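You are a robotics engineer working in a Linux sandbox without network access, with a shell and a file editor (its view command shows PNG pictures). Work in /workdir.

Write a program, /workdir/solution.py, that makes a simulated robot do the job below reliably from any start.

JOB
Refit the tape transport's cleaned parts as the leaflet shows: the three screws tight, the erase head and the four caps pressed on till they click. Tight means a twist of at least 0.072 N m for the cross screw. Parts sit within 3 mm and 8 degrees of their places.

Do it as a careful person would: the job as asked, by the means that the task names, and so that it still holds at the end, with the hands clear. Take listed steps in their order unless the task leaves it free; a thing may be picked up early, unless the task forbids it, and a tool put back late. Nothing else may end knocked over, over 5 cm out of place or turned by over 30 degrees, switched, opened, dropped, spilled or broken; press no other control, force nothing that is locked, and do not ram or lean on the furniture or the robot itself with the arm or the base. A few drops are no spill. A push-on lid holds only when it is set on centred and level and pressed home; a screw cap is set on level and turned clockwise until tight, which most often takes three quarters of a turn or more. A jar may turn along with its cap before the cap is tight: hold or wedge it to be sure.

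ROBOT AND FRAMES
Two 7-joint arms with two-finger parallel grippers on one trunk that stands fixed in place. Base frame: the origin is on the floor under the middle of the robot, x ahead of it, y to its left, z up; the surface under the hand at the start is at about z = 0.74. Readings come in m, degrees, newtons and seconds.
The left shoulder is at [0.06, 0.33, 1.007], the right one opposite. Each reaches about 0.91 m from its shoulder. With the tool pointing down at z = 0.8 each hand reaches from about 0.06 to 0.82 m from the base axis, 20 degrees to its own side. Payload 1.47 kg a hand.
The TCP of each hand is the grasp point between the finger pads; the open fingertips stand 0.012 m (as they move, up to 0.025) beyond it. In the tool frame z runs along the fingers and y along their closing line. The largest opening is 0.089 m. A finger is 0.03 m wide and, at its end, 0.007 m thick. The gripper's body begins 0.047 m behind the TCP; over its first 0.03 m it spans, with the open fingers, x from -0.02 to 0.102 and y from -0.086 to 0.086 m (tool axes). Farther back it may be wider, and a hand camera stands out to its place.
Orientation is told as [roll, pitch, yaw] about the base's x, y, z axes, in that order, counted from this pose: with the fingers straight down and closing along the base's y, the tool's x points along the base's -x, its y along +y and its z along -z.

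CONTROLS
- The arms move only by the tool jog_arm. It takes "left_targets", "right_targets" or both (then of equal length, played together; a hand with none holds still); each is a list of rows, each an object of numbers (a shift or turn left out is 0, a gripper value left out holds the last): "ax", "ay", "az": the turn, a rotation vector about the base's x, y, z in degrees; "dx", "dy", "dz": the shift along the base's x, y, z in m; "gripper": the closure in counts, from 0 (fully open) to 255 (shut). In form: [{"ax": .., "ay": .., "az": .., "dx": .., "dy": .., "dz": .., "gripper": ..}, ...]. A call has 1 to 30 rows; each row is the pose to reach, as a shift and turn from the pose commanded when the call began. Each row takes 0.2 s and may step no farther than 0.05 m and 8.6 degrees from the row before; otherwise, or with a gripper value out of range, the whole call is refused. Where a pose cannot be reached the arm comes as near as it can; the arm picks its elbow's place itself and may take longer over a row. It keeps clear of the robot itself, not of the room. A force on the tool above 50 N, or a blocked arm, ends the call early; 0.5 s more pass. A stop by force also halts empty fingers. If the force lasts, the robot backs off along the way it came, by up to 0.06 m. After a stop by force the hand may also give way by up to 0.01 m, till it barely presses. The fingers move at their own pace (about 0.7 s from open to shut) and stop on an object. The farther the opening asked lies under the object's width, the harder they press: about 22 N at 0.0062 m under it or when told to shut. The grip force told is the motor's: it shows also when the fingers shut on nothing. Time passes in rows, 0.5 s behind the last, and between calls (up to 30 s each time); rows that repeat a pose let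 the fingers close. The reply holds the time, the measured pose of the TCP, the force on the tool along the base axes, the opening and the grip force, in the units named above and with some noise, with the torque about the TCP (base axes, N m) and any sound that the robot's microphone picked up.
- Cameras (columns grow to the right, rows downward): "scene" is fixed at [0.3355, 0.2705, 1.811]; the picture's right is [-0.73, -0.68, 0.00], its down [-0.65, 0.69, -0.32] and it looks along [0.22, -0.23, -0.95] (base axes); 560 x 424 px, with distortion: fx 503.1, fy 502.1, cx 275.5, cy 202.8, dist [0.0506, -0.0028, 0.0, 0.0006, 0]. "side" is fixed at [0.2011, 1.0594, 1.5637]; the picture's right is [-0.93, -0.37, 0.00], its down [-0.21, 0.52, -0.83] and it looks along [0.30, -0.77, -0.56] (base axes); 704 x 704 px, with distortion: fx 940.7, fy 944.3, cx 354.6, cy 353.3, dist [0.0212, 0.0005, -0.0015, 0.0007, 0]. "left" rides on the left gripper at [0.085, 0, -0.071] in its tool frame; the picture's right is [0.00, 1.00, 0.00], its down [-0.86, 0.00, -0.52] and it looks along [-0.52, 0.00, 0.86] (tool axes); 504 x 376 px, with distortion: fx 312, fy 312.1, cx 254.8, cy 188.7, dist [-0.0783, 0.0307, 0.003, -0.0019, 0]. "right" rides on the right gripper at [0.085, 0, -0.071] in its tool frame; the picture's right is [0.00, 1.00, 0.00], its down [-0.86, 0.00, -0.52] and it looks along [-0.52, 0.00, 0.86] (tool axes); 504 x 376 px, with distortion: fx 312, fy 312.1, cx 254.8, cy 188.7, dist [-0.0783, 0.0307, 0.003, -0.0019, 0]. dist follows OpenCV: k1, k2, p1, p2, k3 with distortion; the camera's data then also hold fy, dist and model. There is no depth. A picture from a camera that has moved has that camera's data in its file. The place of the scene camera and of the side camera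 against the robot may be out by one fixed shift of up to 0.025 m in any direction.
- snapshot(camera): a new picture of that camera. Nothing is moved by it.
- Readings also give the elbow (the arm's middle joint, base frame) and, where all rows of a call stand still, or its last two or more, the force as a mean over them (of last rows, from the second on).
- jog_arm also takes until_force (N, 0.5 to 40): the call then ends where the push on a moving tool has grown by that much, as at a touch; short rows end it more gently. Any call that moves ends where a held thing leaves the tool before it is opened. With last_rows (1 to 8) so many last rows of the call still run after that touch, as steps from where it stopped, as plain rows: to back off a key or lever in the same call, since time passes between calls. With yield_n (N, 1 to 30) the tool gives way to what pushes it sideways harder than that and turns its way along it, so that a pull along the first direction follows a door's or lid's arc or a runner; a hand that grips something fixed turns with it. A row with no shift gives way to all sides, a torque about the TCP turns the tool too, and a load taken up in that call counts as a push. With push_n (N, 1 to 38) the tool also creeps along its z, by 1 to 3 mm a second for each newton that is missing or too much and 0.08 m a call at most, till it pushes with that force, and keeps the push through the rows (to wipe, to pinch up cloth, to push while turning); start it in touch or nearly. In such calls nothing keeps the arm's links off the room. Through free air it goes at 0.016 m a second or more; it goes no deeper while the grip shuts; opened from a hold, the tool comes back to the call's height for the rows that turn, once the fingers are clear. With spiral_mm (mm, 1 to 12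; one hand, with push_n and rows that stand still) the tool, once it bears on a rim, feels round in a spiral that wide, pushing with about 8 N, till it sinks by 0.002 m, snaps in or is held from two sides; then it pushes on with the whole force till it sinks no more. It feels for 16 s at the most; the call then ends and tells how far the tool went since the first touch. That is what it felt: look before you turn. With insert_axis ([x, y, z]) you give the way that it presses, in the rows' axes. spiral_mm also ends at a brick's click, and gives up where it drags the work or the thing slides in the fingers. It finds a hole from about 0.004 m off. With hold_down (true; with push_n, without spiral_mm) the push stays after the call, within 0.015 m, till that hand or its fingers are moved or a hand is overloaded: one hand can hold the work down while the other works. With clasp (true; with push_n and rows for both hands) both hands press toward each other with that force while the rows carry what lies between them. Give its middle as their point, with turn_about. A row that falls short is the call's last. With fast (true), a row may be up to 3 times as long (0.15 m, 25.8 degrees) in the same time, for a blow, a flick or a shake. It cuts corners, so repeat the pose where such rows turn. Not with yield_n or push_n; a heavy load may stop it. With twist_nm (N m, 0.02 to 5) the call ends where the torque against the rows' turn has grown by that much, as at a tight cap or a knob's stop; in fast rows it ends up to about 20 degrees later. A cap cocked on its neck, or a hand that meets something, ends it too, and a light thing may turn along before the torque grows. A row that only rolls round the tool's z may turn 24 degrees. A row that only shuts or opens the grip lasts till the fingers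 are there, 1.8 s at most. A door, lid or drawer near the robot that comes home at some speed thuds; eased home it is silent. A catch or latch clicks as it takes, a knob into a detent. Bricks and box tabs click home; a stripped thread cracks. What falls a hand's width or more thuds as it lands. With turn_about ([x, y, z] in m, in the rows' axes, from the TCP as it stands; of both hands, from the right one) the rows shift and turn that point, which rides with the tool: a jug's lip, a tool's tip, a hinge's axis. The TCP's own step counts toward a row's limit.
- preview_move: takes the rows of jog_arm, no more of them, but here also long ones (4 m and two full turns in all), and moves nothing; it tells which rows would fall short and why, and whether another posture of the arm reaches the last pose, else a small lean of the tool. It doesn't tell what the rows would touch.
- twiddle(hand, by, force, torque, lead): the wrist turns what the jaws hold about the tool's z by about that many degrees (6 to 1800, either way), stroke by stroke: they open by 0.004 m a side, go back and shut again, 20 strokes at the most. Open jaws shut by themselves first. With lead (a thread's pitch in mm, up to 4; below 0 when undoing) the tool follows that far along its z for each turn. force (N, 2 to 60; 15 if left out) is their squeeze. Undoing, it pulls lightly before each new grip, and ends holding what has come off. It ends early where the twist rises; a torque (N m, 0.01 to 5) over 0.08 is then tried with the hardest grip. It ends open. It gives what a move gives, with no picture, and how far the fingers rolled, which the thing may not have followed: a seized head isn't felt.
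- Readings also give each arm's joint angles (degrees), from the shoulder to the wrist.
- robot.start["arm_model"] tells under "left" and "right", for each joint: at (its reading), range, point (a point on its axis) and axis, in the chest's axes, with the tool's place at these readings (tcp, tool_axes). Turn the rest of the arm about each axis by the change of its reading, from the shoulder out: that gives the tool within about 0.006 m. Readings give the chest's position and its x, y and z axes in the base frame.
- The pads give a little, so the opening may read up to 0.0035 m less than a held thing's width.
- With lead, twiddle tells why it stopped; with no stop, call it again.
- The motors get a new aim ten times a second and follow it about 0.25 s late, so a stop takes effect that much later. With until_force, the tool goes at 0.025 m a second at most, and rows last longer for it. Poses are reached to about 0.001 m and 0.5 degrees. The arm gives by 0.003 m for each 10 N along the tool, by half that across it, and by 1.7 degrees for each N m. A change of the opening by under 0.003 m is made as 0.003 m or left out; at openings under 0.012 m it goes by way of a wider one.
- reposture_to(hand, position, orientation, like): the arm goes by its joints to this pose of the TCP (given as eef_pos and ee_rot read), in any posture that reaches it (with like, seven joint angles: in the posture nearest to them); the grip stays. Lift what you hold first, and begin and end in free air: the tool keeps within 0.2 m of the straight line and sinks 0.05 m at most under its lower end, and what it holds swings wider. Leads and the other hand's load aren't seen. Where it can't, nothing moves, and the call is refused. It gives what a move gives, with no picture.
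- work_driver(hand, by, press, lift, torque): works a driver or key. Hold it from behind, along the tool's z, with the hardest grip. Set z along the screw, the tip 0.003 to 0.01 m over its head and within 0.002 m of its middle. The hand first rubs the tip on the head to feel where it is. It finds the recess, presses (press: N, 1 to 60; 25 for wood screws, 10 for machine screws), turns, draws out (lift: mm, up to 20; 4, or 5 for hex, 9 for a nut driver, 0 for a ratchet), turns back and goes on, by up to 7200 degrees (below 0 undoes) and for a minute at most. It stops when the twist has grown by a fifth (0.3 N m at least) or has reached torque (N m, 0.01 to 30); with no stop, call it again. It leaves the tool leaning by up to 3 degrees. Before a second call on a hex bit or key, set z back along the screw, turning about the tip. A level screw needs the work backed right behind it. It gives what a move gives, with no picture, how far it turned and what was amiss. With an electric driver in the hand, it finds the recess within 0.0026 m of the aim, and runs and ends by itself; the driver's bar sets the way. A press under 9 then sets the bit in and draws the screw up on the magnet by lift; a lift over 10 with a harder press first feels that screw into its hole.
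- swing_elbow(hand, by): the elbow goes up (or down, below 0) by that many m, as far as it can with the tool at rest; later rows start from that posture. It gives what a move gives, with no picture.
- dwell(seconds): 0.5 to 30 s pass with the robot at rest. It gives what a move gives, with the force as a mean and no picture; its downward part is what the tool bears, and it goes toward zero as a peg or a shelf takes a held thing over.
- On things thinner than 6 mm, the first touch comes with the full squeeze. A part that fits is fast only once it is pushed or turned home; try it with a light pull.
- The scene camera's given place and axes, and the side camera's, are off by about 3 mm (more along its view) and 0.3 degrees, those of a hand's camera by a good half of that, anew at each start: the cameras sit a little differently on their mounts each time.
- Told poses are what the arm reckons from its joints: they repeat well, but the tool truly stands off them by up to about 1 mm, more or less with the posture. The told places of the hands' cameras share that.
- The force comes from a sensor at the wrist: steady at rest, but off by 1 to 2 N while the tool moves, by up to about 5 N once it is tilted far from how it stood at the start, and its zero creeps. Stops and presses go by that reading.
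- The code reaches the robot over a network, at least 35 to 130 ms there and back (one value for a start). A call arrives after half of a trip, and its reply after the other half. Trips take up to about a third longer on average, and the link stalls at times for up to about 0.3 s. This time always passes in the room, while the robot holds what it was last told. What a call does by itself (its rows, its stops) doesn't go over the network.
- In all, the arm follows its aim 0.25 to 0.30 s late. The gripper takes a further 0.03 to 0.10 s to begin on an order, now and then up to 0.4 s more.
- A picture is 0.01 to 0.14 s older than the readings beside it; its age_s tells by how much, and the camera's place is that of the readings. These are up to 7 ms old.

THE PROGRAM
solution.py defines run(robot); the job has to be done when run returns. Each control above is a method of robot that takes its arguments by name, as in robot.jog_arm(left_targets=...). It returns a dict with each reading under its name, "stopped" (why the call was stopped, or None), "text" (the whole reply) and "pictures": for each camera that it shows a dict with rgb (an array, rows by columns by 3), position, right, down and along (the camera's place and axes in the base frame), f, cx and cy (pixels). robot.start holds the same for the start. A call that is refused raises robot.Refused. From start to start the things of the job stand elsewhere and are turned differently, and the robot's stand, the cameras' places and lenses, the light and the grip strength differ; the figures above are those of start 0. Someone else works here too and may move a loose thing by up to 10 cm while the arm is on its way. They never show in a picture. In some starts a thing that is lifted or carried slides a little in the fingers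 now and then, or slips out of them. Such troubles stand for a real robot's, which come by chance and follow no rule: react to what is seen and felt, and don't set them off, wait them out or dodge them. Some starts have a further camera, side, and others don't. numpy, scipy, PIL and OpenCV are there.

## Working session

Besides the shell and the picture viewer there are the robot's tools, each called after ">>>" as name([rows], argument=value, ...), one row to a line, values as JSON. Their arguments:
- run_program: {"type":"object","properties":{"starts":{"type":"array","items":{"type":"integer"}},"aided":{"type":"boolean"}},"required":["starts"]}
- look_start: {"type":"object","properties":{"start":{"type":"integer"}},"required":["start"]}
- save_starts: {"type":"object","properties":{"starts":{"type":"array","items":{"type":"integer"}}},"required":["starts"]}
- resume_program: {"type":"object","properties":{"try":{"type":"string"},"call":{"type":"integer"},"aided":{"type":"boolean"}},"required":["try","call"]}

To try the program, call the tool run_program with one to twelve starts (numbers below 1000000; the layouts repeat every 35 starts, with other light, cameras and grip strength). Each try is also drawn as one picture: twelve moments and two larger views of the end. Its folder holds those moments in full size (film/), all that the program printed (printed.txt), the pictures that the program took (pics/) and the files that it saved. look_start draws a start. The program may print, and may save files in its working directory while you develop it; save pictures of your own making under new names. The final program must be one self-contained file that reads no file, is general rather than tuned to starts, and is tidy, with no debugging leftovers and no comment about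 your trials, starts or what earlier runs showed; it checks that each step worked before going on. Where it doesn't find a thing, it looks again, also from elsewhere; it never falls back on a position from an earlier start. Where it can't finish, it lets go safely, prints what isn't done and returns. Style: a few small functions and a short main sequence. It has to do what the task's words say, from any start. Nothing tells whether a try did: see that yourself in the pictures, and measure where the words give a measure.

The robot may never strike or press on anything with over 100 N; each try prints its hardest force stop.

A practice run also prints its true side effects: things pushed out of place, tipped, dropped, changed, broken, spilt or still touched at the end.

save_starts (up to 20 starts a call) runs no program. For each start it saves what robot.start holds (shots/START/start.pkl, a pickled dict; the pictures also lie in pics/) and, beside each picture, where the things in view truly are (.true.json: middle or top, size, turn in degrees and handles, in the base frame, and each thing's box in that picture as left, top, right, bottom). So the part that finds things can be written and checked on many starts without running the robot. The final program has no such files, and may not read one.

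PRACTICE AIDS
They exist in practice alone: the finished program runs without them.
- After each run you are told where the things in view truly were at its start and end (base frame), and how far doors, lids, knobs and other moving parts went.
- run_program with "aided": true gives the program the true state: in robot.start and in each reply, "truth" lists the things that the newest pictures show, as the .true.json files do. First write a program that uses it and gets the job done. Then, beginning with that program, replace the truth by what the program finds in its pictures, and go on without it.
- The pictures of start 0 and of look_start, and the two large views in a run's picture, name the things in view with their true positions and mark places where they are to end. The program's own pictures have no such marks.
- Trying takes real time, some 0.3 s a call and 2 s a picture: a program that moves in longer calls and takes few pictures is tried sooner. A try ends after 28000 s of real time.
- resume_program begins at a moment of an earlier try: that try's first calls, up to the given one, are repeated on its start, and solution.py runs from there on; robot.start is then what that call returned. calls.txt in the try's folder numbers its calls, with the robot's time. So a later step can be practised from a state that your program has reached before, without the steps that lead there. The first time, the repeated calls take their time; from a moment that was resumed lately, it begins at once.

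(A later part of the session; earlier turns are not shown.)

```bash
cd /workdir; cat src/60_driver.py src/70_main.py; cat dev/round1.py dev/trace.py tools/variants.py
```

```text
# ---------------------------------------------------------------- the screwdriver

RAILS = at(-90.7, -380.3, 6.6) @ turn(Z, 90.25) @ turn(Y, 86.9)
DRIVING_REACH, TIGHT = 0.673, 0.12


def across_handle(station):
    """The driver in a hand that holds it from the side, so many mm from its tip."""
    return at(station, 0, 15) @ turn(Y, -90)


def end_meeting(sign):
    """A handover between a hand that holds the driver from the side and one behind it: tool poses and holds by arm."""
    beside, behind = at(480, 30 * sign, 970) @ turn(X, -30 * sign) @ facing(90 * sign), at(0, 0, 178) @ DOWN @ turn(Z, 90 * sign)
    return {sign: (beside, across_handle(125)), -sign: (beside @ across_handle(125) @ inverse(behind), behind)}


def side_meeting():
    """A handover between two hands that face each other across the handle."""
    right = at(450, 0, 970) @ turn(X, 90) @ facing(0)
    return {-1: (right, across_handle(170)), 1: (right @ at(45, 0, 30) @ turn(X, 180), across_handle(125))}


def meetings_for(worker):
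    """The handovers that take the driver from the right hand, which lifts it, into a hold from behind."""
    return [end_meeting(-1)] if worker.sign > 0 else [side_meeting(), end_meeting(1)]


def sight_driver(arm, view, lengthwise=2.0):
    """How the driver sits in the hand, as its blade shows; its place along the blade is known to so many mm."""
    guess, view = arm.pose @ arm.held.pose, copy.copy(view)
    view.screens = view.screens + [(HANDLE, guess @ at(0, 0, 2))]
    lever = apply(guess, BLADE.middle) - arm.pose[:3, 3]
    slack = leeway((0.5, 0.5, lengthwise), 0, guess) + leeway(0, (0.5, 2, 0.5), arm.pose, lever)
    guesses = [arm.pose @ turn(Y, pitch) @ arm.held.pose for pitch in (0, -1.5, 1.5, -3, 3)]
    pose, agreement = best_fit(BLADE, guesses, [view], slack, (4, 3, 2, 1.5, 1, 1))
    if agreement.mean() < 0.2:
        raise Trouble("the screwdriver does not sit in the fingers as it was taken")
    return inverse(arm.pose) @ pose


def hand_over(bench, meeting):
    giver = next(arm for arm in bench.arms if arm.held)
    taker, (station, hold), (target, new_hold) = giver.other, meeting[giver.sign], meeting[-giver.sign]
    giver.travel(station @ hold @ inverse(giver.held.pose))
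    target = giver.pose @ sight_driver(giver, giver.look()) @ inverse(station @ hold) @ target
    taker.travel(target @ at(0, 0, -70), 0.05)
    try:
        if taker.touch(target, 5, 0.005):
            raise Trouble("the hand met the screwdriver too early")
        take(taker, Thing(SCREWDRIVER, new_hold), 0.0315, "screwdriver")
        giver.held = None
        giver.grip(0.05)
    finally:
        free = giver if taker.held else taker
        free.go(free.aim @ at(0, 0, -70))
        free.park()


def stow_driver(bench, passed):
    """Passes the driver back the way it came and lays it between its rails."""
    while passed:
        hand_over(bench, passed[-1])
        passed.pop()
    arm, home = bench.arms[1], bench.mat @ RAILS
    arm.travel(raised(home @ inverse(arm.held.pose), 60))
    arm.held.pose = sight_driver(arm, arm.look())
    lay_down(arm, home)


def over_screw(arm, head, tip, roll=-140):
    """The tool's pose with the driver's tip on a screw's head, leaning no more than the arm's reach asks."""
    outward = unit((head - arm.shoulder) * [1, 1, 0])
    for lean in range(15):
        tool = shift(head) @ turn(np.cross(outward, Z), lean) @ facing(arm.bearing(head)) @ turn(Z, roll) @ shift(-tip)
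        if np.isfinite(arm.effort(raised(tool, 16), 1)):
            return tool
    raise Trouble("a screw is out of reach")


def roll(arm, degrees, step, **options):
    """Rolls the tool about its own axis; gives how far it got, and whether the twist stopped it."""
    before, axis, count = arm.pose, arm.aim[:3, 2], int(np.ceil(abs(degrees) / step))
    rows = [row_of(np.r_[0, 0, 0, axis * np.radians(degrees) * (i + 1) / count]) for i in range(count)]
    stopped = arm.call("jog_arm", **{f"{arm.side}_targets": rows}, **options)
    arm.aim = arm.pose if stopped or options else arm.aim @ turn(Z, degrees)
    return (swing(before[:3, 0], arm.pose[:3, 0], axis) + 20) % 360 - 20, bool(stopped)


def gauge(arm):
    """Measures how far the driver's tip stands out, by a light touch on the plate of the chassis."""
    spot, tip = apply(arm.bench.chassis, at(22, 28, 0.2)[:3, 3]), arm.held.pose[:3, 3]
    above, tool = over_screw(arm, spot + 0.06 * Z, tip), over_screw(arm, spot, tip)
    arm.travel(above)
    arm.move(between(arm.aim, raised(tool, 18), 0.02))
    if not arm.touch(raised(tool, -15), 3, 0.002):
        raise Trouble("the screwdriver's tip meets nothing")
    arm.held.pose = shift(Z * (apply(arm.pose, tip) - spot)[2]) @ arm.held.pose
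    arm.move(between(arm.aim, above, 0.02))


def stroke(arm, head, tip, degrees, step, push):
    """Sets the driver into a screw, turns it clockwise and comes back; gives what roll() gives, and the tip's depth."""
    tool = over_screw(arm, head, tip)
    arm.align(tool @ at(0, 0, -2.5), tip, 0.0008)
    arm.touch(tool @ at(0, 0, 9), 4)
    log("touch", (head - apply(arm.pose, tip)) / MM)  # dev
    turned, stopped = roll(arm, degrees, step, push_n=push, twist_nm=TIGHT)
    depth = (head - apply(arm.pose, tip))[2]
    log("end", (head - apply(arm.pose, tip)) / MM)  # dev
    arm.move([arm.aim @ at(0, 0, -8)])
    roll(arm, -turned, 24)
    return turned, stopped, depth


def tighten(arm, seat):
    """Drives a screw that stands in its hole till the twist shows that it is tight."""
    bench, total = arm.bench, 0
    head, tip = apply(bench.home(seat), 0.0193 * Z), arm.held.pose[:3, 3]
    arm.travel(over_screw(arm, head + 0.032 * Z, tip))
    arm.go(raised(over_screw(arm, head, tip), 20))
    view = arm.look()
    arm.held.pose = sight_driver(arm, view, 0.1)
    sight_chassis(bench, [view], [(DRIVER, arm.pose @ arm.held.pose)])
    head, tip = apply(bench.chassis @ seat.pose, 0.0193 * Z), arm.held.pose[:3, 3]
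    for _ in range(8):
        turned, stopped, depth = stroke(arm, head - Z * min(total / 360, 4) * 0.0007, tip, *((270, 24, 7) if total < 1000 else (180, 9, 11)))
        total += turned
        if stopped and total > 900:
            break
    finish(arm, head - 0.0029 * Z, tip, seat)
    arm.go(over_screw(arm, head + 0.032 * Z, tip))


def finish(arm, head, tip, seat):
    stroke(arm, head, tip, 90, 6, 11)
    if seat is SCREW_SEATS[2]:
        return
    arm.go(over_screw(arm, head + 0.005 * Z, tip, 0))
    try:
        arm.call("work_driver", hand=arm.side, by=270, press=10, lift=4, torque=0.13)
    except arm.robot.Refused as refusal:
        log("REFUSED", refusal)
        arm.call("dwell", seconds=0.5)
    log("end", (head - apply(arm.pose, tip)) / MM)
    arm.aim = arm.pose
    lift(arm, 12)
    arm.travel(over_screw(arm, head + 0.032 * Z, tip))


def tighten_screws(bench, worker):
    """Fetches the driver, tightens the three screws and puts it back."""
    loose, last = list(SCREW_SEATS), None
    for _ in range(3):
        passed, meetings, right = [], meetings_for(worker), bench.arms[1]
        try:
            driver, hold = locate(bench, SCREWDRIVER), meetings[0][-1][1]
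            pick(driver, right, driver.pose @ inverse(hold), Thing(SCREWDRIVER, hold), 0.0315, 0.044)
            for meeting in meetings if loose else []:
                hand_over(bench, meeting)
                passed.append(meeting)
            while loose:
                if len(loose) == 3: gauge(worker)
                tighten(worker, loose[0])
                loose.pop(0)
            return stow_driver(bench, passed)
        except Trouble as trouble:
            last = trouble
            if any(arm.held and arm.width > 0.02 for arm in bench.arms):
                stow_driver(bench, passed)
            recover(bench)
    raise Trouble(last)


# ---------------------------------------------------------------- moving the chassis

def in_the_way(bench, points, shifts, margins):
    """For each shift of the chassis, which points it would come nearer to than their margins."""
    places = apply(inverse(bench.chassis), points - shifts[:, None, None] * np.linspace(0, 1, 12)[:, None, None])
    gaps = (abs(places[..., :2]) - [0.12, 0.085]).max(-1)
    return gaps.min(1) < np.minimum(margins, gaps[:, 0] - MM)


def crowded_parts(bench, shifts):
    middles = np.reshape([apply(part.pose, part.shape.middle) for part in bench.loose], (-1, 3))
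    return in_the_way(bench, middles, shifts, [min(part.shape.radius, 0.03) + 0.015 for part in bench.loose])


def choose_worker(bench):
    """The arm that is to drive the screws, and the shift of the chassis that brings them into its reach."""
    holes = apply(bench.chassis, [seat.pose[:3, 3] for seat in SCREW_SEATS])
    shifts = np.array([[x, y, 0] for x in range(-150, 1, 5) for y in range(-150, 151, 5)]) * MM
    lengths = np.linalg.norm(shifts, axis=1)
    spans = np.array([np.linalg.norm((holes + shifts[:, None] - arm.shoulder)[..., :2], axis=2).max(1) for arm in bench.arms])
    cost = (lengths > 0) + lengths / 0.03 + (np.maximum(spans - DRIVING_REACH, 0) / 0.015) ** 2
    cost += 50 * in_the_way(bench, apply(bench.mat, HOLDERS.corners[::5]), shifts, 0.015).any(1)
    cost += crowded_parts(bench, shifts) @ [6 if part.kind is THRUST_WASHER else 1.5 for part in bench.loose]
    side, best = cheapest(cost + [[0], [0.3]], "screws")
    return bench.arms[side], shifts[best]


def clear_way(bench, way):
    """Sets aside the parts that a shift of the chassis would push."""
    taken = [(CHASSIS, shift(share * way) @ bench.chassis) for share in (0.5, 1)]
    for _ in range(8):
        part = next(itertools.compress(bench.loose, crowded_parts(bench, way[None])[0]), None)
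        if part is None:
            return
        if part := inspect(bench, part.kind, part.middle):
            carry(bench, part, Room(bench, part).resting_places(part.kind, part.middle, taken=taken), 0)
    raise Trouble("parts keep lying in the way of the chassis")


def drag(bench, way):
    """Slides the chassis over the mat by its drum."""
    for attempt in range(3):
        goal, spot = bench.chassis[:3, 3] + way, apply(bench.chassis, at(-20, 42, 2.5)[:3, 3])
        clear_way(bench, way)
        sight_chassis(bench, close_look(bench, spot))
        tools = nose_down(apply(bench.chassis, at(-20, 42, 2.5)[:3, 3]), 0.0575)
        cost = Room(bench).strain(tools, 0.07) + [arm.effort(at_least(shift(way) @ tools, 0.865), 1) for arm in bench.arms]
        side, best = cheapest(cost + abs(tools[:, :3, 0] @ unit(way)), "chassis")
        arm, tool = bench.arms[side], tools[best]
        arm.travel(raised(tool, 40), 0.07)
        arm.touch(tool, 5, 0.004)
        take(arm, None, 0.0575, "drum")
        arm.touch(shift(way) @ tool, 38, 0.004)
        bench.chassis = shift((arm.pose - tool)[:3, 3] * [1, 1, 0]) @ bench.chassis
        arm.grip(0.07)
        lift(arm, 40)
        survey(bench)
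        way = (goal - bench.chassis[:3, 3]) * [1, 1, 0]
        if np.linalg.norm(way) < 0.008:
            return
    raise Trouble("the chassis does not slide")


# ---------------------------------------------------------------- the job

def run(robot):
    bench, tight = None, False
    seats = [DRUM_SEAT, AUDIO_SEAT, *SCREW_SEATS]
    try:
        bench = set_up(robot)
        survey(bench)
        origin = bench.chassis[:3, 3]
        worker, way = choose_worker(bench)
        if way.any():
            drag(bench, way)
        for seat in seats:
            refit(bench, seat)
        tighten_screws(bench, worker)
        tight = True
        for seat in LATER_SEATS:
            refit(bench, seat)
        if np.linalg.norm(origin - bench.chassis[:3, 3]) > 0.03:
            drag(bench, (origin - bench.chassis[:3, 3]) * [1, 1, 0])
    except (Trouble, robot.Refused) as trouble:
        undone = [seat.name for seat in seats + LATER_SEATS if not bench or seat not in bench.fitted]
        print(f"Stopped: {trouble}. Not done: {', '.join(undone + ['tightening the screws'] * (not tight))}.")
    for arm in bench.arms if bench else ():
        arm.park()


# ================================================================ development variants
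BUDGET, ATTEMPTS = 45 * 60, 3
VARIANTS = VARIANT_TABLE


class TimeUp(Exception):
    pass


def _budget(self, control, _inner=Arm.call, **k):
    if time.time() - DEV["t0"] > BUDGET:
        raise TimeUp()
    return _inner(self, control, **k)


Arm.call = _budget


def run(robot):
    variant = VARIANTS.get(tuple(robot.start["left_eef_pos"]), "parts")
    log("variant", variant)
    bench = set_up(robot)
    log("mounts", [dd(CAMERA, arm.mount) for arm in bench.arms], "mat", pp(bench.mat))
    survey(bench)
    worker, way = choose_worker(bench)
    steps = [lambda: drag(bench, way)] * bool(way.any())
    steps += [lambda seat=seat: refit(bench, seat) for seat in [DRUM_SEAT, AUDIO_SEAT, *SCREW_SEATS]]
    steps += [lambda: tighten_screws(bench, worker)] * (variant == "driver")
    steps += [lambda seat=seat: refit(bench, seat) for seat in LATER_SEATS]
    try:
        for step in steps:
            try:
                step()
            except (Trouble, robot.Refused, KeyError) as trouble:
                log("STEP FAILED", repr(trouble))
                print("failed:", trouble)
        for arm in bench.arms:
            arm.park()
    except TimeUp:
        print("time up")


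# ================================================================ development tracing
import builtins, pickle, time, traceback, sys, warnings
warnings.simplefilter("ignore", UserWarning)
np.set_printoptions(suppress=True, linewidth=200, precision=4)
DEV = dict(n=0, depth=0, t=0, calls=0, t0=time.time(), fits=[], quiet=0)


def log(*a):
    with open("log.txt", "a") as f:
        builtins.print(f"{DEV['t']:7.1f} #{DEV['calls']:<4d}" + " " * DEV["depth"], *a, file=f)


def pp(p):
    return (p[:3, 3] * 1e3).round(1).tolist() + Rotation.from_matrix(p[:3, :3]).as_euler("xyz", degrees=True).round(1).tolist()


def dd(a, b):
    d = difference(a, b)
    return (d[:3] * 1e3).round(1).tolist() + np.degrees(d[3:]).round(1).tolist()


NAMES = {id(v): k for k, v in list(globals().items()) if isinstance(v, Shape)}
NAMES.update({id(k.shape): k.name for k in LOOSE_KINDS})


def brief(x):
    if isinstance(x, (Seat, Kind)):
        return x.name
    if isinstance(x, Arm):
        return x.side[0].upper()
    if isinstance(x, Thing):
        return f"<{x.kind.name} {pp(x.pose)} {np.round(getattr(x, 'note', ()), 2).tolist()}>"
    if isinstance(x, np.ndarray):
        return str(pp(x)) if x.shape == (4, 4) else str((x * 1e3).round(1).tolist()) if x.size < 7 else "arr"
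    if isinstance(x, (tuple, list)):
        return "(" + ", ".join(brief(v) for v in x[:6]) + ")"
    if isinstance(x, (float, np.floating)):
        return f"{x:.4g}"
    return str(x) if isinstance(x, (int, str, bool, np.bool_)) or x is None else "."


def traced(name, owner=None, show=True):
    inner = getattr(owner, name) if owner else globals()[name]

    def outer(*a, **k):
        log(name, *[brief(x) for x in a] if show else [], *[f"{n}={brief(v)}" for n, v in k.items()])
        DEV["depth"] += 1
        c0 = time.process_time()
        try:
            out = inner(*a, **k)
            cpu = time.process_time() - c0
            if out is not None or cpu > 20:
                log("->", brief(out), f"cpu {cpu:.0f}" * (cpu > 3))
            return out
        except Exception as e:
            if not getattr(e, "told", 0):
                log("!!", type(e).__name__, e, "" if isinstance(e, Trouble) else traceback.format_exc(limit=-4))
                e.told = 1
            raise
        finally:
            DEV["depth"] -= 1
    setattr(owner, name, outer) if owner else globals().__setitem__(name, outer)


def _call(self, control, _inner=Arm.call, **k):
    out = _inner(self, control, **k)
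    DEV["t"] = self.reply["t"]
    DEV["calls"] += 1
    text = " | ".join(l for l in self.reply["text"].split("\n") if not l.startswith(("left_", "right_", "t:", "chest", "left joints", "right joints")))
    text = text.replace("the force on the tool changed by as much as was asked; the commanded pose now lies on the row's line, as far along as the tool got", "FORCE")
    opts = {n: v for n, v in k.items() if not n.endswith("targets") and n not in ("hand", "position", "orientation", "like")}
    rows = k.get(self.side + "_targets", [])
    if text or opts or out or (rows and "gripper" in rows[0] and len(rows) == 2) or abs(self.read("contact_force")).max() > 6:
        log(f". {self.side[0].upper()} {control[:4]} {len(rows)} {opts} {(self.read('eef_pos') * 1e3).round(1).tolist()} F{self.read('contact_force').tolist()} T{self.read('wrist_torque').tolist()} w{self.width * 1e3:.1f}/{self.read('finger_force')}", text[:400])
    with open("moves.txt", "a") as f:
        builtins.print(DEV["t"], DEV["calls"], self.side[0], control, len(rows), pp(self.pose), self.read("joint angles").tolist(), self.read("contact_force").tolist(), self.width, round(time.time() - DEV["t0"]), file=f)
    return out


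def _look(self, _inner=Arm.look):
    snapshot, got = self.robot.snapshot, {}

    class Spy:
        def snapshot(_, **k):
            got.update(snapshot(**k))
            return got
    robot, self.robot = self.robot, Spy()
    try:
        view = _inner(self)
    finally:
        self.robot = robot
    DEV["calls"] += 1
    view.n = DEV["n"]
    DEV["n"] += 1
    d = {k: v for k, v in self.reply.items() if k != "pictures"}
    d.update(pictures=got["pictures"], tool=self.pose, width=self.width, side=self.side, mount=self.mount, held=self.held and (self.held.kind.name, self.held.pose))
    if self.bench:
        b = self.bench
        d["bench"] = dict(mat=b.mat, chassis=b.chassis, loose=[(t.kind.name, t.pose) for t in b.loose], fitted=[(s.name, t.pose) for s, t in b.fitted.items()])
    pickle.dump(d, open(f"snap_{view.n:03d}_{self.side[0]}.pkl", "wb"))
    return view


def _best_fit(shape, guesses, views, *a, _inner=best_fit, **k):
    pose, agreement = _inner(shape, guesses, views, *a, **k)
    if not DEV["quiet"]:
        log(f"fit {NAMES.get(id(shape))} v{[getattr(v, 'n', -1) for v in views]} moved {dd(guesses[0], pose)} agree {agreement.mean():.2f} n{len(agreement)}")
        with open("fits.pkl", "ab") as f:
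            pickle.dump((NAMES.get(id(shape)), [getattr(v, "n", -1) for v in views], guesses[0], pose), f)
    return pose, agreement


def _recognise(*a, _inner=recognise):
    DEV["quiet"] += 1
    try:
        return _inner(*a)
    finally:
        DEV["quiet"] -= 1


def _take_stock(bench, views, _inner=take_stock):
    c0 = time.process_time()
    _inner(bench, views)
    log("stock v", views[0].n, "chassis", pp(bench.chassis), "missing", [k.name for k in LOOSE_KINDS for _ in range(bench.missing(k))], f"cpu {time.process_time() - c0:.0f}")


def _run(robot, _inner=run):
    try:
        _inner(robot)
    except Exception:
        log("CRASH", traceback.format_exc(limit=-5))
        builtins.print("CRASH")
    log("end; real", round(time.time() - DEV["t0"]), "cpu", round(time.process_time()))


Arm.call, Arm.look, best_fit, recognise, take_stock, run = _call, _look, _best_fit, _recognise, _take_stock, _run
for _name in "survey inspect locate plan pick clear_way lay_down insert press sight_seat recover refit hand_over stow_driver gauge tighten stroke finish tighten_screws choose_worker drag sight_driver".split():
    if _name in globals():
        traced(_name)
"""python tools/variants.py dev/roundN.py driver:1,2,3 other:4 -> /tmp/variant.py"""
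import sys,pickle
T={tuple(pickle.load(open(f'/workdir/shots/{n}/start.pkl','rb'))['left_eef_pos']):a.split(':')[0] for a in sys.argv[2:] for n in a.split(':')[1].split(',')}
open('/tmp/variant.py','w').write(open(sys.argv[1]).read().replace('VARIANT_TABLE',repr(T)))
```

```bash
cd /workdir; cat src/10_shapes.py src/15_models.py src/20_view.py src/22_colour.py
```

```text
# ---------------------------------------------------------------- shapes (sizes in mm)

WHITE, BLACK, STEEL, SILVER, BRASS, RED, BLUE, GREEN, ORANGE, PLATE, NAVY = range(1, 12)


def prism(outline, z0, z1, side=0, top=None, taper=1.0):
    """A convex solid over an anticlockwise outline: its faces as (corners, colour)."""
    outline = np.array(outline, float)
    middle = outline.mean(0)
    low = np.c_[outline, np.full(len(outline), z0)] * MM
    high = np.c_[middle + taper * (outline - middle), np.full(len(outline), z1)] * MM
    walls = [(np.array([low[i - 1], low[i], high[i], high[i - 1]]), side) for i in range(len(low))]
    return [(low[::-1], top or side), (high, top or side)] + walls


def rod(x, y, radius, z0, z1, side=0, top=None, taper=1.0):
    around = np.linspace(0, 2 * np.pi, 36 if radius > 12 else 20, endpoint=False)
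    radius = radius * (1 + around[1] ** 2 / 12)
    return prism(np.c_[x + radius * np.cos(around), y + radius * np.sin(around)], z0, z1, side, top, taper)


def block(x, y, width, depth, z0, z1, side=0, top=None, rounding=0):
    signs = np.array([[1, 1], [-1, 1], [-1, -1], [1, -1]])
    bends = np.radians(np.arange(4)[:, None] * 90 + (np.linspace(0, 90, 4) if rounding else [0]))
    corners = (signs * [width / 2 - rounding, depth / 2 - rounding])[:, None]
    outline = corners + rounding * np.stack([np.cos(bends), np.sin(bends)], -1)
    return prism(outline.reshape(-1, 2) + [x, y], z0, z1, side, top)


def lathe(colour, *profile):
    """Solids for a turned body through (z, radius) stations."""
    return [rod(0, 0, r0, z0, z1, colour, taper=r1 / r0) for (z0, r0), (z1, r1) in zip(profile, profile[1:])]


def placed(pose, solids):
    return [[(apply(pose, corners), colour) for corners, colour in solid] for solid in solids]


def face_points(corners, gap):
    """Points spread over a convex face, about a gap apart."""
    middle = corners.mean(0)
    along = unit(corners[1] - corners[0])
    axes = np.array([along, np.cross(unit(np.cross(along, corners[2] - corners[1])), along)])
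    flat = (corners - middle) @ axes.T
    low, size = flat.min(0), np.ptp(flat, axis=0)
    counts = np.maximum(1, np.round(size / gap)).astype(int)
    grid = low + (np.indices(counts).reshape(2, -1).T + 0.5) * size / counts
    sides, arms = np.roll(flat, -1, 0) - flat, grid[:, None] - flat
    inside = (sides[:, 0] * arms[..., 1] - sides[:, 1] * arms[..., 0] >= 0).all(1)
    return middle + grid[inside] @ axes, np.prod(size / counts)


class Shape:
    """A thing made of convex solids, with points on its edges and on its skin."""

    def __init__(self, solids, gap=1.5, smooth=False):
        self.solids = solids
        self.starts = np.cumsum([0] + [len(solid) for solid in solids[:-1]])
        faces = [face for solid in solids for face in solid]
        self.normals = unit(np.array([np.cross(c[1] - c[0], c[2] - c[1]) for c, _ in faces]))
        self.offsets = np.array([normal @ c[0] for normal, (c, _) in zip(self.normals, faces)])
        self.corners = np.vstack([c for c, _ in faces])
        self.middle = (self.corners.min(0) + self.corners.max(0)) / 2
        self.radius = np.linalg.norm(self.corners - self.middle, axis=1).max()
        self.gap = gap * MM
        self.find_edges(self.gap, smooth)
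        self.spread_skin(faces, np.clip(self.radius / 9, MM, 0.004 if smooth else 1))
        self.feet = np.vstack([self.edge_points, self.skin_points])
        self.feet = self.feet[::1 + len(self.feet) // 300]

    def spread_skin(self, faces, gap):
        rows = []
        for normal, (corners, colour) in zip(self.normals, faces):
            points, area = face_points(corners, gap) if colour else ([], 0)
            rows += [[*point, *normal, area / MM ** 2, colour] for point in points]
        rows = np.reshape(rows, (-1, 8))
        rows = rows[self.distance(rows[:, :3] + 2e-5 * rows[:, 3:6]) > 0]
        self.skin_points, self.skin_normals = rows[:, :3], rows[:, 3:6]
        self.skin_sizes, self.skin_colours = rows[:, 6], rows[:, 7].astype(int)

    def find_edges(self, gap, smooth):
        rows = []
        for start, solid in zip(self.starts, self.solids):
            count = len(solid) - 2
            for i, (wall, _) in enumerate(solid[2:]):
                for a, b, other in ((0, 1, 0), (2, 3, 1), (1, 2, 2 + (i + 1) % count))[2 * smooth:]:
                    steps = int(round(np.linalg.norm(wall[b] - wall[a]) / gap)) or int(other < 2)
                    rows += [[*(wall[a] + (wall[b] - wall[a]) * (k + 0.5) / steps), *unit(wall[b] - wall[a]),
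                              start + 2 + i, start + other] for k in range(steps)]
        rows = np.array(rows)
        self.edge_points, self.edge_ways, self.edge_faces = rows[:, :3], rows[:, 3:6], rows[:, 6:].astype(int)
        self.edge_sharp = np.prod(self.normals[self.edge_faces], axis=1).sum(1) < 0.85

    def distance(self, points):
        """How far points lie outside (at the least), or inside if below 0."""
        heights = points @ self.normals.T - self.offsets
        return np.maximum.reduceat(heights, self.starts, axis=1).min(1)

    def hides(self, eye, points):
        """Which points lie behind the shape, seen from the eye."""
        rays, room = np.float32(points - eye).T, np.float32(self.offsets - self.normals @ eye)
        hidden = np.zeros(len(points), bool)
        for first, last in zip(self.starts, [*self.starts[1:], len(room)]):
            share = np.float32(self.normals[first:last] / (room[first:last, None] + 1e-12)) @ rays
            front = room[first:last] < 0
            hidden |= share[front].min(0, initial=1e6) * 0.998 > share[~front].max(0, initial=1)
        return hidden

    def edges_seen(self, eye):
        """Indices of the edge points that show from the eye: creases and outlines."""
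        front = (self.normals @ eye > self.offsets)[self.edge_faces]
        shown = np.flatnonzero(np.where(self.edge_sharp, front.any(1), front[:, 0] != front[:, 1]))
        return shown[~self.hides(eye, self.edge_points[shown])]


def hole(x, y, radius, z):
    """The mouth of a hole in a level face."""
    return rod(x, y, radius, z - 0.05, z + 0.05)


def post(x, y, height, collar):
    return [rod(x, y, collar, -0.1, 0.55, BRASS), rod(x, y, 2.95, 0, height), rod(x, y, 2.95, height, height + 1.5, taper=0.5)]


def reel(colour):
    return Shape([rod(0, 0, 27, 0, 8.4, colour), rod(0, 0, 9.55, 1, 22, colour), hole(0, 0, 3.25, 22)])


def fingertip(opening):
    """How far the fingers' ends stand beyond the tool point."""
    return np.sqrt(0.055 ** 2 - (opening / 2 - 0.009) ** 2) - 0.030


@functools.lru_cache(None)
def fingers(opening):
    finger = [block(0, 19.8, 29.3, 38, 0, 1.94, rounding=3.6), block(0, 20, 31.8, 40, 1.94, 6.9, rounding=3.9),
              block(0, 23.6, 15.6, 24, 5.9, 13.9)]
    root = shift([0, opening / 2, fingertip(opening)]) @ turn(X, -90)
    return Shape(placed(root, finger) + placed(turn(Z, 180) @ root, finger))


@functools.lru_cache(None)
def palm(opening):
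    """The room that the finger links and the gripper's body take."""
    half, knuckle = opening / MM / 2, fingertip(opening) / MM - 36
    return Shape([block(0, 0, 38, 2 * half + 54, knuckle - 12, knuckle, top=BLACK),
                  block(0, 0, 42, 2 * half + 90, -47, knuckle - 12, BLACK),
                  block(0, 0, 42, half + 130, -77, -47, BLACK), block(0, 0, 76, half + 130, -150, -77, BLACK)], 12)


CAMERA = shift([0.085, 0, -0.071]) @ turn(Y, -31.1) @ turn(Z, 90)
WRIST = Shape([block(62, 0, 84, 56, -105, -47, top=BLACK), rod(0, 0, 52, -300, -150)], 16)
POSTS = {"supply": (-58, -47, 32.7, 8.23), "idler": (0, -47, 20.8, 8.23), "take-up": (58, -47, 32.7, 8.23),
         "left guide": (-72, 12, 25.2, 6.23), "middle guide": (28, 6, 25.2, 6.23), "right guide": (100, 62, 25.2, 6.23),
         "pinch": (99, 12, 28.6, 8.23)}
CHASSIS = Shape([block(0, 0, 238.8, 168.9, -3, 0, top=PLATE), block(0, 0, 60, 40, -31.6, -2),
                 *(solid for place in POSTS.values() for solid in post(*place)),
                 rod(84.6, 16, 2.9, 0, 25), rod(-20, 42, 28.9, 0, 16, top=SILVER), rod(-20, 42, 4.9, 15, 32.3),
                 hole(-38, 42, 2.44, 16), hole(-2, 42, 2.44, 16), block(48, 58, 48, 18, 0, 6), rod(31, 58, 2.5, 5, 13),
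                 hole(64, 58, 2.42, 6), block(-95, 56, 24, 18, 0, 10, BLACK), block(-95, 56, 14.5, 8.5, 9.95, 10.05),
                 *(hole(i * 110.1, j * 76.6, 2.8, 0) for i in (-1, 1) for j in (-1, 1))], 2)
DRUM = Shape([rod(0, 0, 29, 0, 12, top=SILVER), hole(0, 0, 5.4, 12), hole(-18, 0, 2.9, 12), hole(18, 0, 2.9, 12),
              block(0, 17, 16.3, 12.3, 11, 12.3, top=GREEN), block(0, -17, 16.3, 12.3, 11, 12.3, top=GREEN)])
AUDIO = Shape([block(0, 0, 46, 16, 0, 12, BRASS, rounding=3), block(-3, 0, 17, 15, 1, 32, BRASS),
               hole(-17, 0, 2.75, 12), hole(16, 0, 2.75, 12)], 1)
ERASE = Shape([block(0, 0, 14, 8, 1, 11, STEEL), block(0, 0, 17.6, 13.6, 10, 32, ORANGE, rounding=1.5)], 1)
GUIDE = Shape([rod(0, 0, 8, 0, 2.1, WHITE), rod(0, 0, 6.8, 1, 21, WHITE), rod(0, 0, 8, 19.9, 22, WHITE),
               hole(0, 0, 3.26, 22), hole(0, 0, 3.26, 0)], 1)
WASHER = Shape([rod(0, 0, 11, 0, 2, RED), hole(0, 0, 3.55, 2)], 1)
IDLER = Shape([rod(0, 0, 16, 1, 11, BLACK), rod(0, 0, 12, 0, 12, BRASS), hole(0, 0, 3.22, 12)])
PINCH = Shape([rod(0, 0, 10.45, 1, 19, BLACK), rod(0, 0, 5.3, 0, 20, BRASS), hole(0, 0, 3.2, 20), hole(0, 0, 3.2, 0)], 1)
CAP = Shape([rod(0, 0, 6.85, 0, 11, BLUE), rod(0, 0, 3, -0.05, 0.05, NAVY)], 1)
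SCREW = Shape([rod(0, 0, 2.1, 0, 17, STEEL), rod(0, 0, 4.2, 16, 19.3, STEEL)], 0.7)
BLADE = Shape([rod(0, 0, 3, 4, 99.5, STEEL)], 2)
HANDLE = Shape(lathe(RED, (100, 6), (101.5, 9.8), (105, 13), (111, 13.3), (122, 12))
               + lathe(BLACK, (122, 12), (135, 14.1), (148, 16), (182, 16.3))
               + lathe(RED, (182, 16.3), (194, 16.4), (199, 14.2), (202.5, 8.5), (204, 2)), smooth=True)
DRIVER = Shape(lathe(STEEL, (0, 0.6), (4.5, 3), (100, 3)) + HANDLE.solids, smooth=True)
MAT = Shape([block(0, 0, 279.4, 859.6, -8, 0)], 8)
HOLDERS = Shape([block(84.5, -370, 16, 100, 0, 9), block(84.5, -270, 18, 24, 0, 10),
                 *(block(x, -280, 4, 200, 0, 3.8) for x in (-114.5, -66.5)),
                 *(block(-11, y, 30, 9, 0, 7) for y in (190, 250)), *(rod(-99, y, 2.5, 0, 7) for y in (180, 240, 300))], 2)

SURROUNDINGS = Shape(placed(turn(X, 90), [prism([(156, -8), (330, -8), (330, 298)], -465, -24)])
                     + [block(0, -700, 1200, 200, -8, 1200), block(520, 0, 200, 2000, -8, 1200), block(0, 730, 1200, 200, -8, 200)], 99)

# ---------------------------------------------------------------- seeing

class View:
    """A picture, the place of its camera, and what stands in the camera's way as (shape, pose)."""

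    def __init__(self, picture, pose, screens=()):
        self.pose = pose
        self.lens = np.array([[picture["f"], 0, picture["cx"]], [0, picture["fy"], picture["cy"]], [0, 0, 1]])
        self.dist = np.array(picture["dist"], float)
        self.image = cv2.GaussianBlur(picture["rgb"].astype(np.float32), (0, 0), 0.6)
        self.screens = list(screens)

    @property
    def eye(self):
        return self.pose[:3, 3]

    def project(self, points):
        x, y, depth = np.tensordot(self.pose[:3, :3].T, points - self.eye, (1, -1))
        x, y = (np.clip(part / np.maximum(depth, 1e-3), -1.5, 1.5) for part in (x, y))
        k1, k2, p1, p2 = self.dist[:4]
        r2 = x * x + y * y
        gain = 1 + k1 * r2 + k2 * r2 * r2 + 2 * p1 * y + 2 * p2 * x
        (fx, _, cx), (_, fy, cy) = self.lens[:2]
        return np.stack([(x * gain + p2 * r2) * fx + cx, (y * gain + p1 * r2) * fy + cy], -1)

    def on_plane(self, pixels, height):
        """Where the rays through pixels meet a level plane."""
        flat = cv2.undistortPoints(np.reshape(pixels, (-1, 1, 2)).astype(float), self.lens, self.dist)[:, 0]
        rays = np.c_[flat, np.ones(len(flat))] @ self.pose[:3, :3].T
        return self.eye + rays * (height - self.eye[2]) / np.minimum(rays[:, 2:], -1e-3)

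    def edges_of(self, shape, pose):
        """Indices of a shape's edge points that are in sight."""
        index = shape.edges_seen(apply(inverse(pose), self.eye))
        return index[self.shows(apply(pose, shape.edge_points[index]))]

    def shows(self, points, border=3):
        """Which points lie in the picture and behind none of the screens."""
        pixels = self.project(points)
        free = ((pixels > border) & (pixels < np.array(self.image.shape[1::-1]) - 1 - border)).all(1)
        for shape, pose in self.screens:
            if free.any():
                back = inverse(pose)
                free[free] = ~shape.hides(apply(back, self.eye), apply(back, points[free]))
        return free


def sample(image, pixels):
    pixels = pixels.astype(np.float32)
    return cv2.remap(image, pixels[..., 0], pixels[..., 1], cv2.INTER_LINEAR, borderMode=cv2.BORDER_REPLICATE)


def match_edges(view, shape, pose, index, spread):
    """For some edge points: the normal in the picture, the pixels to the likeliest edge, and its strength."""
    pixels = view.project(apply(pose, shape.edge_points[index]))
    way = unit(view.project(apply(pose, shape.edge_points[index] + MM * shape.edge_ways[index])) - pixels)
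    normal = way[:, ::-1] * [1, -1]
    steps = np.arange(-np.ceil(2.5 * spread) - 1, np.ceil(2.5 * spread) + 1.1, 0.5)
    line = pixels[:, None] + steps[:, None] * normal[:, None]
    colours = sum(sample(view.image, line + side * way[:, None]) for side in (-0.7, 0, 0.7)) / 3
    change = np.sqrt(dot(*[colours[:, 2:] - colours[:, :-2]] * 2))
    before, here, after, steps = change[:, :-2], change[:, 1:-1], change[:, 2:], steps[2:-2]
    strength = here / (here + 4 + colours[:, 2:-2] @ np.full(3, 0.04))
    merit = strength ** 2 * ((here >= before) & (here >= after)) * np.exp(-0.5 * (steps / spread) ** 2)
    best = np.arange(len(index)), merit.argmax(1)
    refined = 0.25 * (after - before)[best] / np.maximum((2 * here - before - after)[best], 1e-3)
    return normal, steps[best[1]] + np.clip(refined, -0.25, 0.25), strength[best] * (merit[best] > 0)


def fit(shape, pose, views, slack, spreads=(4, 3, 2, 1.5, 1, 1)):
    """Moves a shape till its edges lie on those in the views; slack is the 6 x 6 leeway of the first guess.

    Gives the pose and, for each edge point in sight, how well it agrees, from 0 to 1."""
    start = pose = pose @ shift(shape.middle)
    home, stiffness = shift(-shape.middle), np.linalg.inv(slack @ slack.T)
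    for turn_number, spread in enumerate(spreads):
        if turn_number % 3 == 0:
            sights = [(view, index) for view in views if len(index := view.edges_of(shape, pose @ home)) >= 8]
        if not sights:
            return start @ home, np.zeros(1)
        rows, gaps, strengths = [], [], []
        for view, index in sights:
            normal, gap, strength = match_edges(view, shape, pose @ home, index, spread)
            points = shape.edge_points[index] - shape.middle
            nudged = view.project(np.array([apply(moved(pose, 1e-5 * step), points) for step in np.eye(7, 6)]))
            rows.append(((nudged[:6] - nudged[6]) * normal).sum(2).T / 1e-5)
            gaps.append(gap)
            strengths.append(strength)
        rows, gaps, strengths = np.vstack(rows), np.concatenate(gaps), np.concatenate(strengths)
        step, pull = np.zeros(6), stiffness @ difference(pose, start)
        for _ in range(4):
            weights = strengths ** 2 / (1 + ((gaps - rows @ step) / (0.5 * spread)) ** 2) / spread ** 2
            step = np.linalg.solve((rows.T * weights) @ rows + stiffness, (rows.T * weights) @ gaps + pull)
        pose = moved(pose, step)
    return pose @ home, strengths * np.exp(-0.5 * ((gaps - rows @ step) / 0.7) ** 2)


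def best_fit(shape, guesses, views, slack, spreads=(3, 2, 1.5, 1, 1), favour=1.1):
    """The best of the fits from several guesses, with some favour for the first."""
    results = [fit(shape, guess, views, slack, spreads) for guess in guesses]
    return max(results, key=lambda result: result[1].sum() * (favour if result is results[0] else 1))


def around(pose, millimetres, axes=(X, Y)):
    """A pose, and the same shifted both ways along each axis."""
    return [pose] + [shift(sign * millimetres * MM * axis) @ pose for axis in axes for sign in (1, -1)]


def leeway(millimetres, degrees, axes=np.eye(3), lever=np.zeros(3)):
    """The slack of fit(): how far a guess may be off along and about given axes, which lie a lever from its middle."""
    sizes = np.r_[np.ones(3) * millimetres * MM, np.radians(np.ones(3) * degrees)]
    return np.block([[axes[:3, :3], np.cross(axes[:3, :3].T, lever).T], [np.zeros((3, 3)), axes[:3, :3]]]) * sizes


# Log red/green, log blue/green and log green, each against the mat in the same light: mean and spread.
WOOD = np.array([0.39, -0.205, 0.38])
SHADE, SHADOW = np.array([0.02, -0.12, -0.8]), np.array([0.02, -0.1, -0.35])
TINTS = {WHITE: ((0.20, 0.08, 0.78), (0.05, 0.055, 0.25)), BLACK: ((0.20, 0.08, -0.25), (0.06, 0.09, 0.25)),
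         STEEL: ((0.19, 0.03, 0.10), (0.06, 0.085, 0.45)), SILVER: ((0.14, 0.20, 0.85), (0.04, 0.06, 0.30)),
         BRASS: ((0.36, -0.66, 0.60), (0.07, 0.20, 0.35)), RED: ((0.93, -0.08, -0.16), (0.12, 0.07, 0.25)),
         BLUE: ((-0.25, 0.51, 0.30), (0.12, 0.10, 0.25)), GREEN: ((-0.08, -0.08, 0.15), (0.10, 0.12, 0.20)),
         ORANGE: ((0.74, -0.36, 0.22), (0.11, 0.22, 0.25)), PLATE: ((0.19, 0.00, 0.65), (0.025, 0.035, 0.35)),
         NAVY: ((-0.45, 0.60, -0.95), (0.20, 0.18, 0.35))}


def tints(view):
    """Each pixel's colour against that of the mat, with the camera's cast and soft shadows taken out."""
    logs = np.log(view.image + 8)
    tint = np.dstack([logs[..., 0] - logs[..., 1] + 0.11, logs[..., 2] - logs[..., 1] + 0.28, logs[..., 1]])
    for tolerance in (0.14, 0.07):
        rest = tint - (tint[..., :1] > WOOD[0] / 2) * WOOD
        bare = (np.linalg.norm(rest[..., :2], axis=2) < tolerance) & (view.image[..., 1] > 35)
        if bare.any():
            tint[..., :2] -= np.median(rest[bare][::7, :2], axis=0)
    level = np.median(rest[bare][::7, 2]) if bare.any() else 4.4
    light, share = (cv2.GaussianBlur(np.float32(bare * value), (0, 0), 9) for value in (rest[..., 2] - level, 1))
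    tint[..., 2] -= level + light / (share + 0.03)
    return tint


def likelihood(tint, mean, spread):
    away = (tint - np.float32(mean)) / np.float32(spread)
    return -0.5 * dot(away, away) - np.float32(np.log(np.prod(spread)))


def greyness(tint, wood):
    """For thin things on the wood, how much of the warm colour around them they lack, from 0 to 1."""
    warmth, disc = cv2.GaussianBlur(tint[..., 0] - 0.5 * tint[..., 1] - 0.175, (0, 0), 0.7), np.ones((21, 21), np.uint8)
    ground = cv2.erode(np.where(wood, cv2.dilate(warmth * wood, disc), np.float32(9)), disc)
    return (ground - warmth - 0.03) / np.maximum(ground, 0.25)


def colour_odds(view, off_mat, on_plate):
    """For each colour, lit and then shaded, a picture of the log odds that a pixel shows it and not the bare ground."""
    tint, square = tints(view), np.ones((7, 7), np.uint8)
    blend = np.clip(tint[..., :2] @ WOOD[:2] / (WOOD[:2] @ WOOD[:2]), cv2.erode(off_mat, square), cv2.dilate(off_mat, square))
    bare = np.where(on_plate[..., None], TINTS[PLATE][0], blend[..., None] * WOOD)
    ground = np.logaddexp(likelihood(tint, bare, (0.032, 0.035, 0.2)), likelihood(tint, bare + SHADOW, (0.04, 0.07, 0.3)))
    ground = np.logaddexp(ground, likelihood(tint, bare + 2.5 * SHADOW, (0.13, 0.13, 0.5)) - 1.5)
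    mirrored = {STEEL: np.float32(blend[..., None] * WOOD * 0.3)}
    odds = [likelihood(tint - mirrored.get(colour, 0), mean + shaded * SHADE, np.multiply(spread, 1 + 0.4 * shaded))
            for colour, (mean, spread) in TINTS.items() for shaded in (0, 1)]
    odds = np.clip(np.array(odds) - np.maximum(ground, np.max(odds, axis=0) - 4), -2, 3).astype(np.float32)
    lit, shaded, wood = odds[::2], odds[1::2], (cv2.erode(off_mat, square) > 0) & ~on_plate
    lit[STEEL - 1, wood] = shaded[STEEL - 1, wood] = np.clip(20 * greyness(tint, wood)[wood] - 3, -2, 3)
    return np.concatenate([np.maximum(lit, shaded - 1.5), np.maximum(shaded, lit - 1.5)])
```

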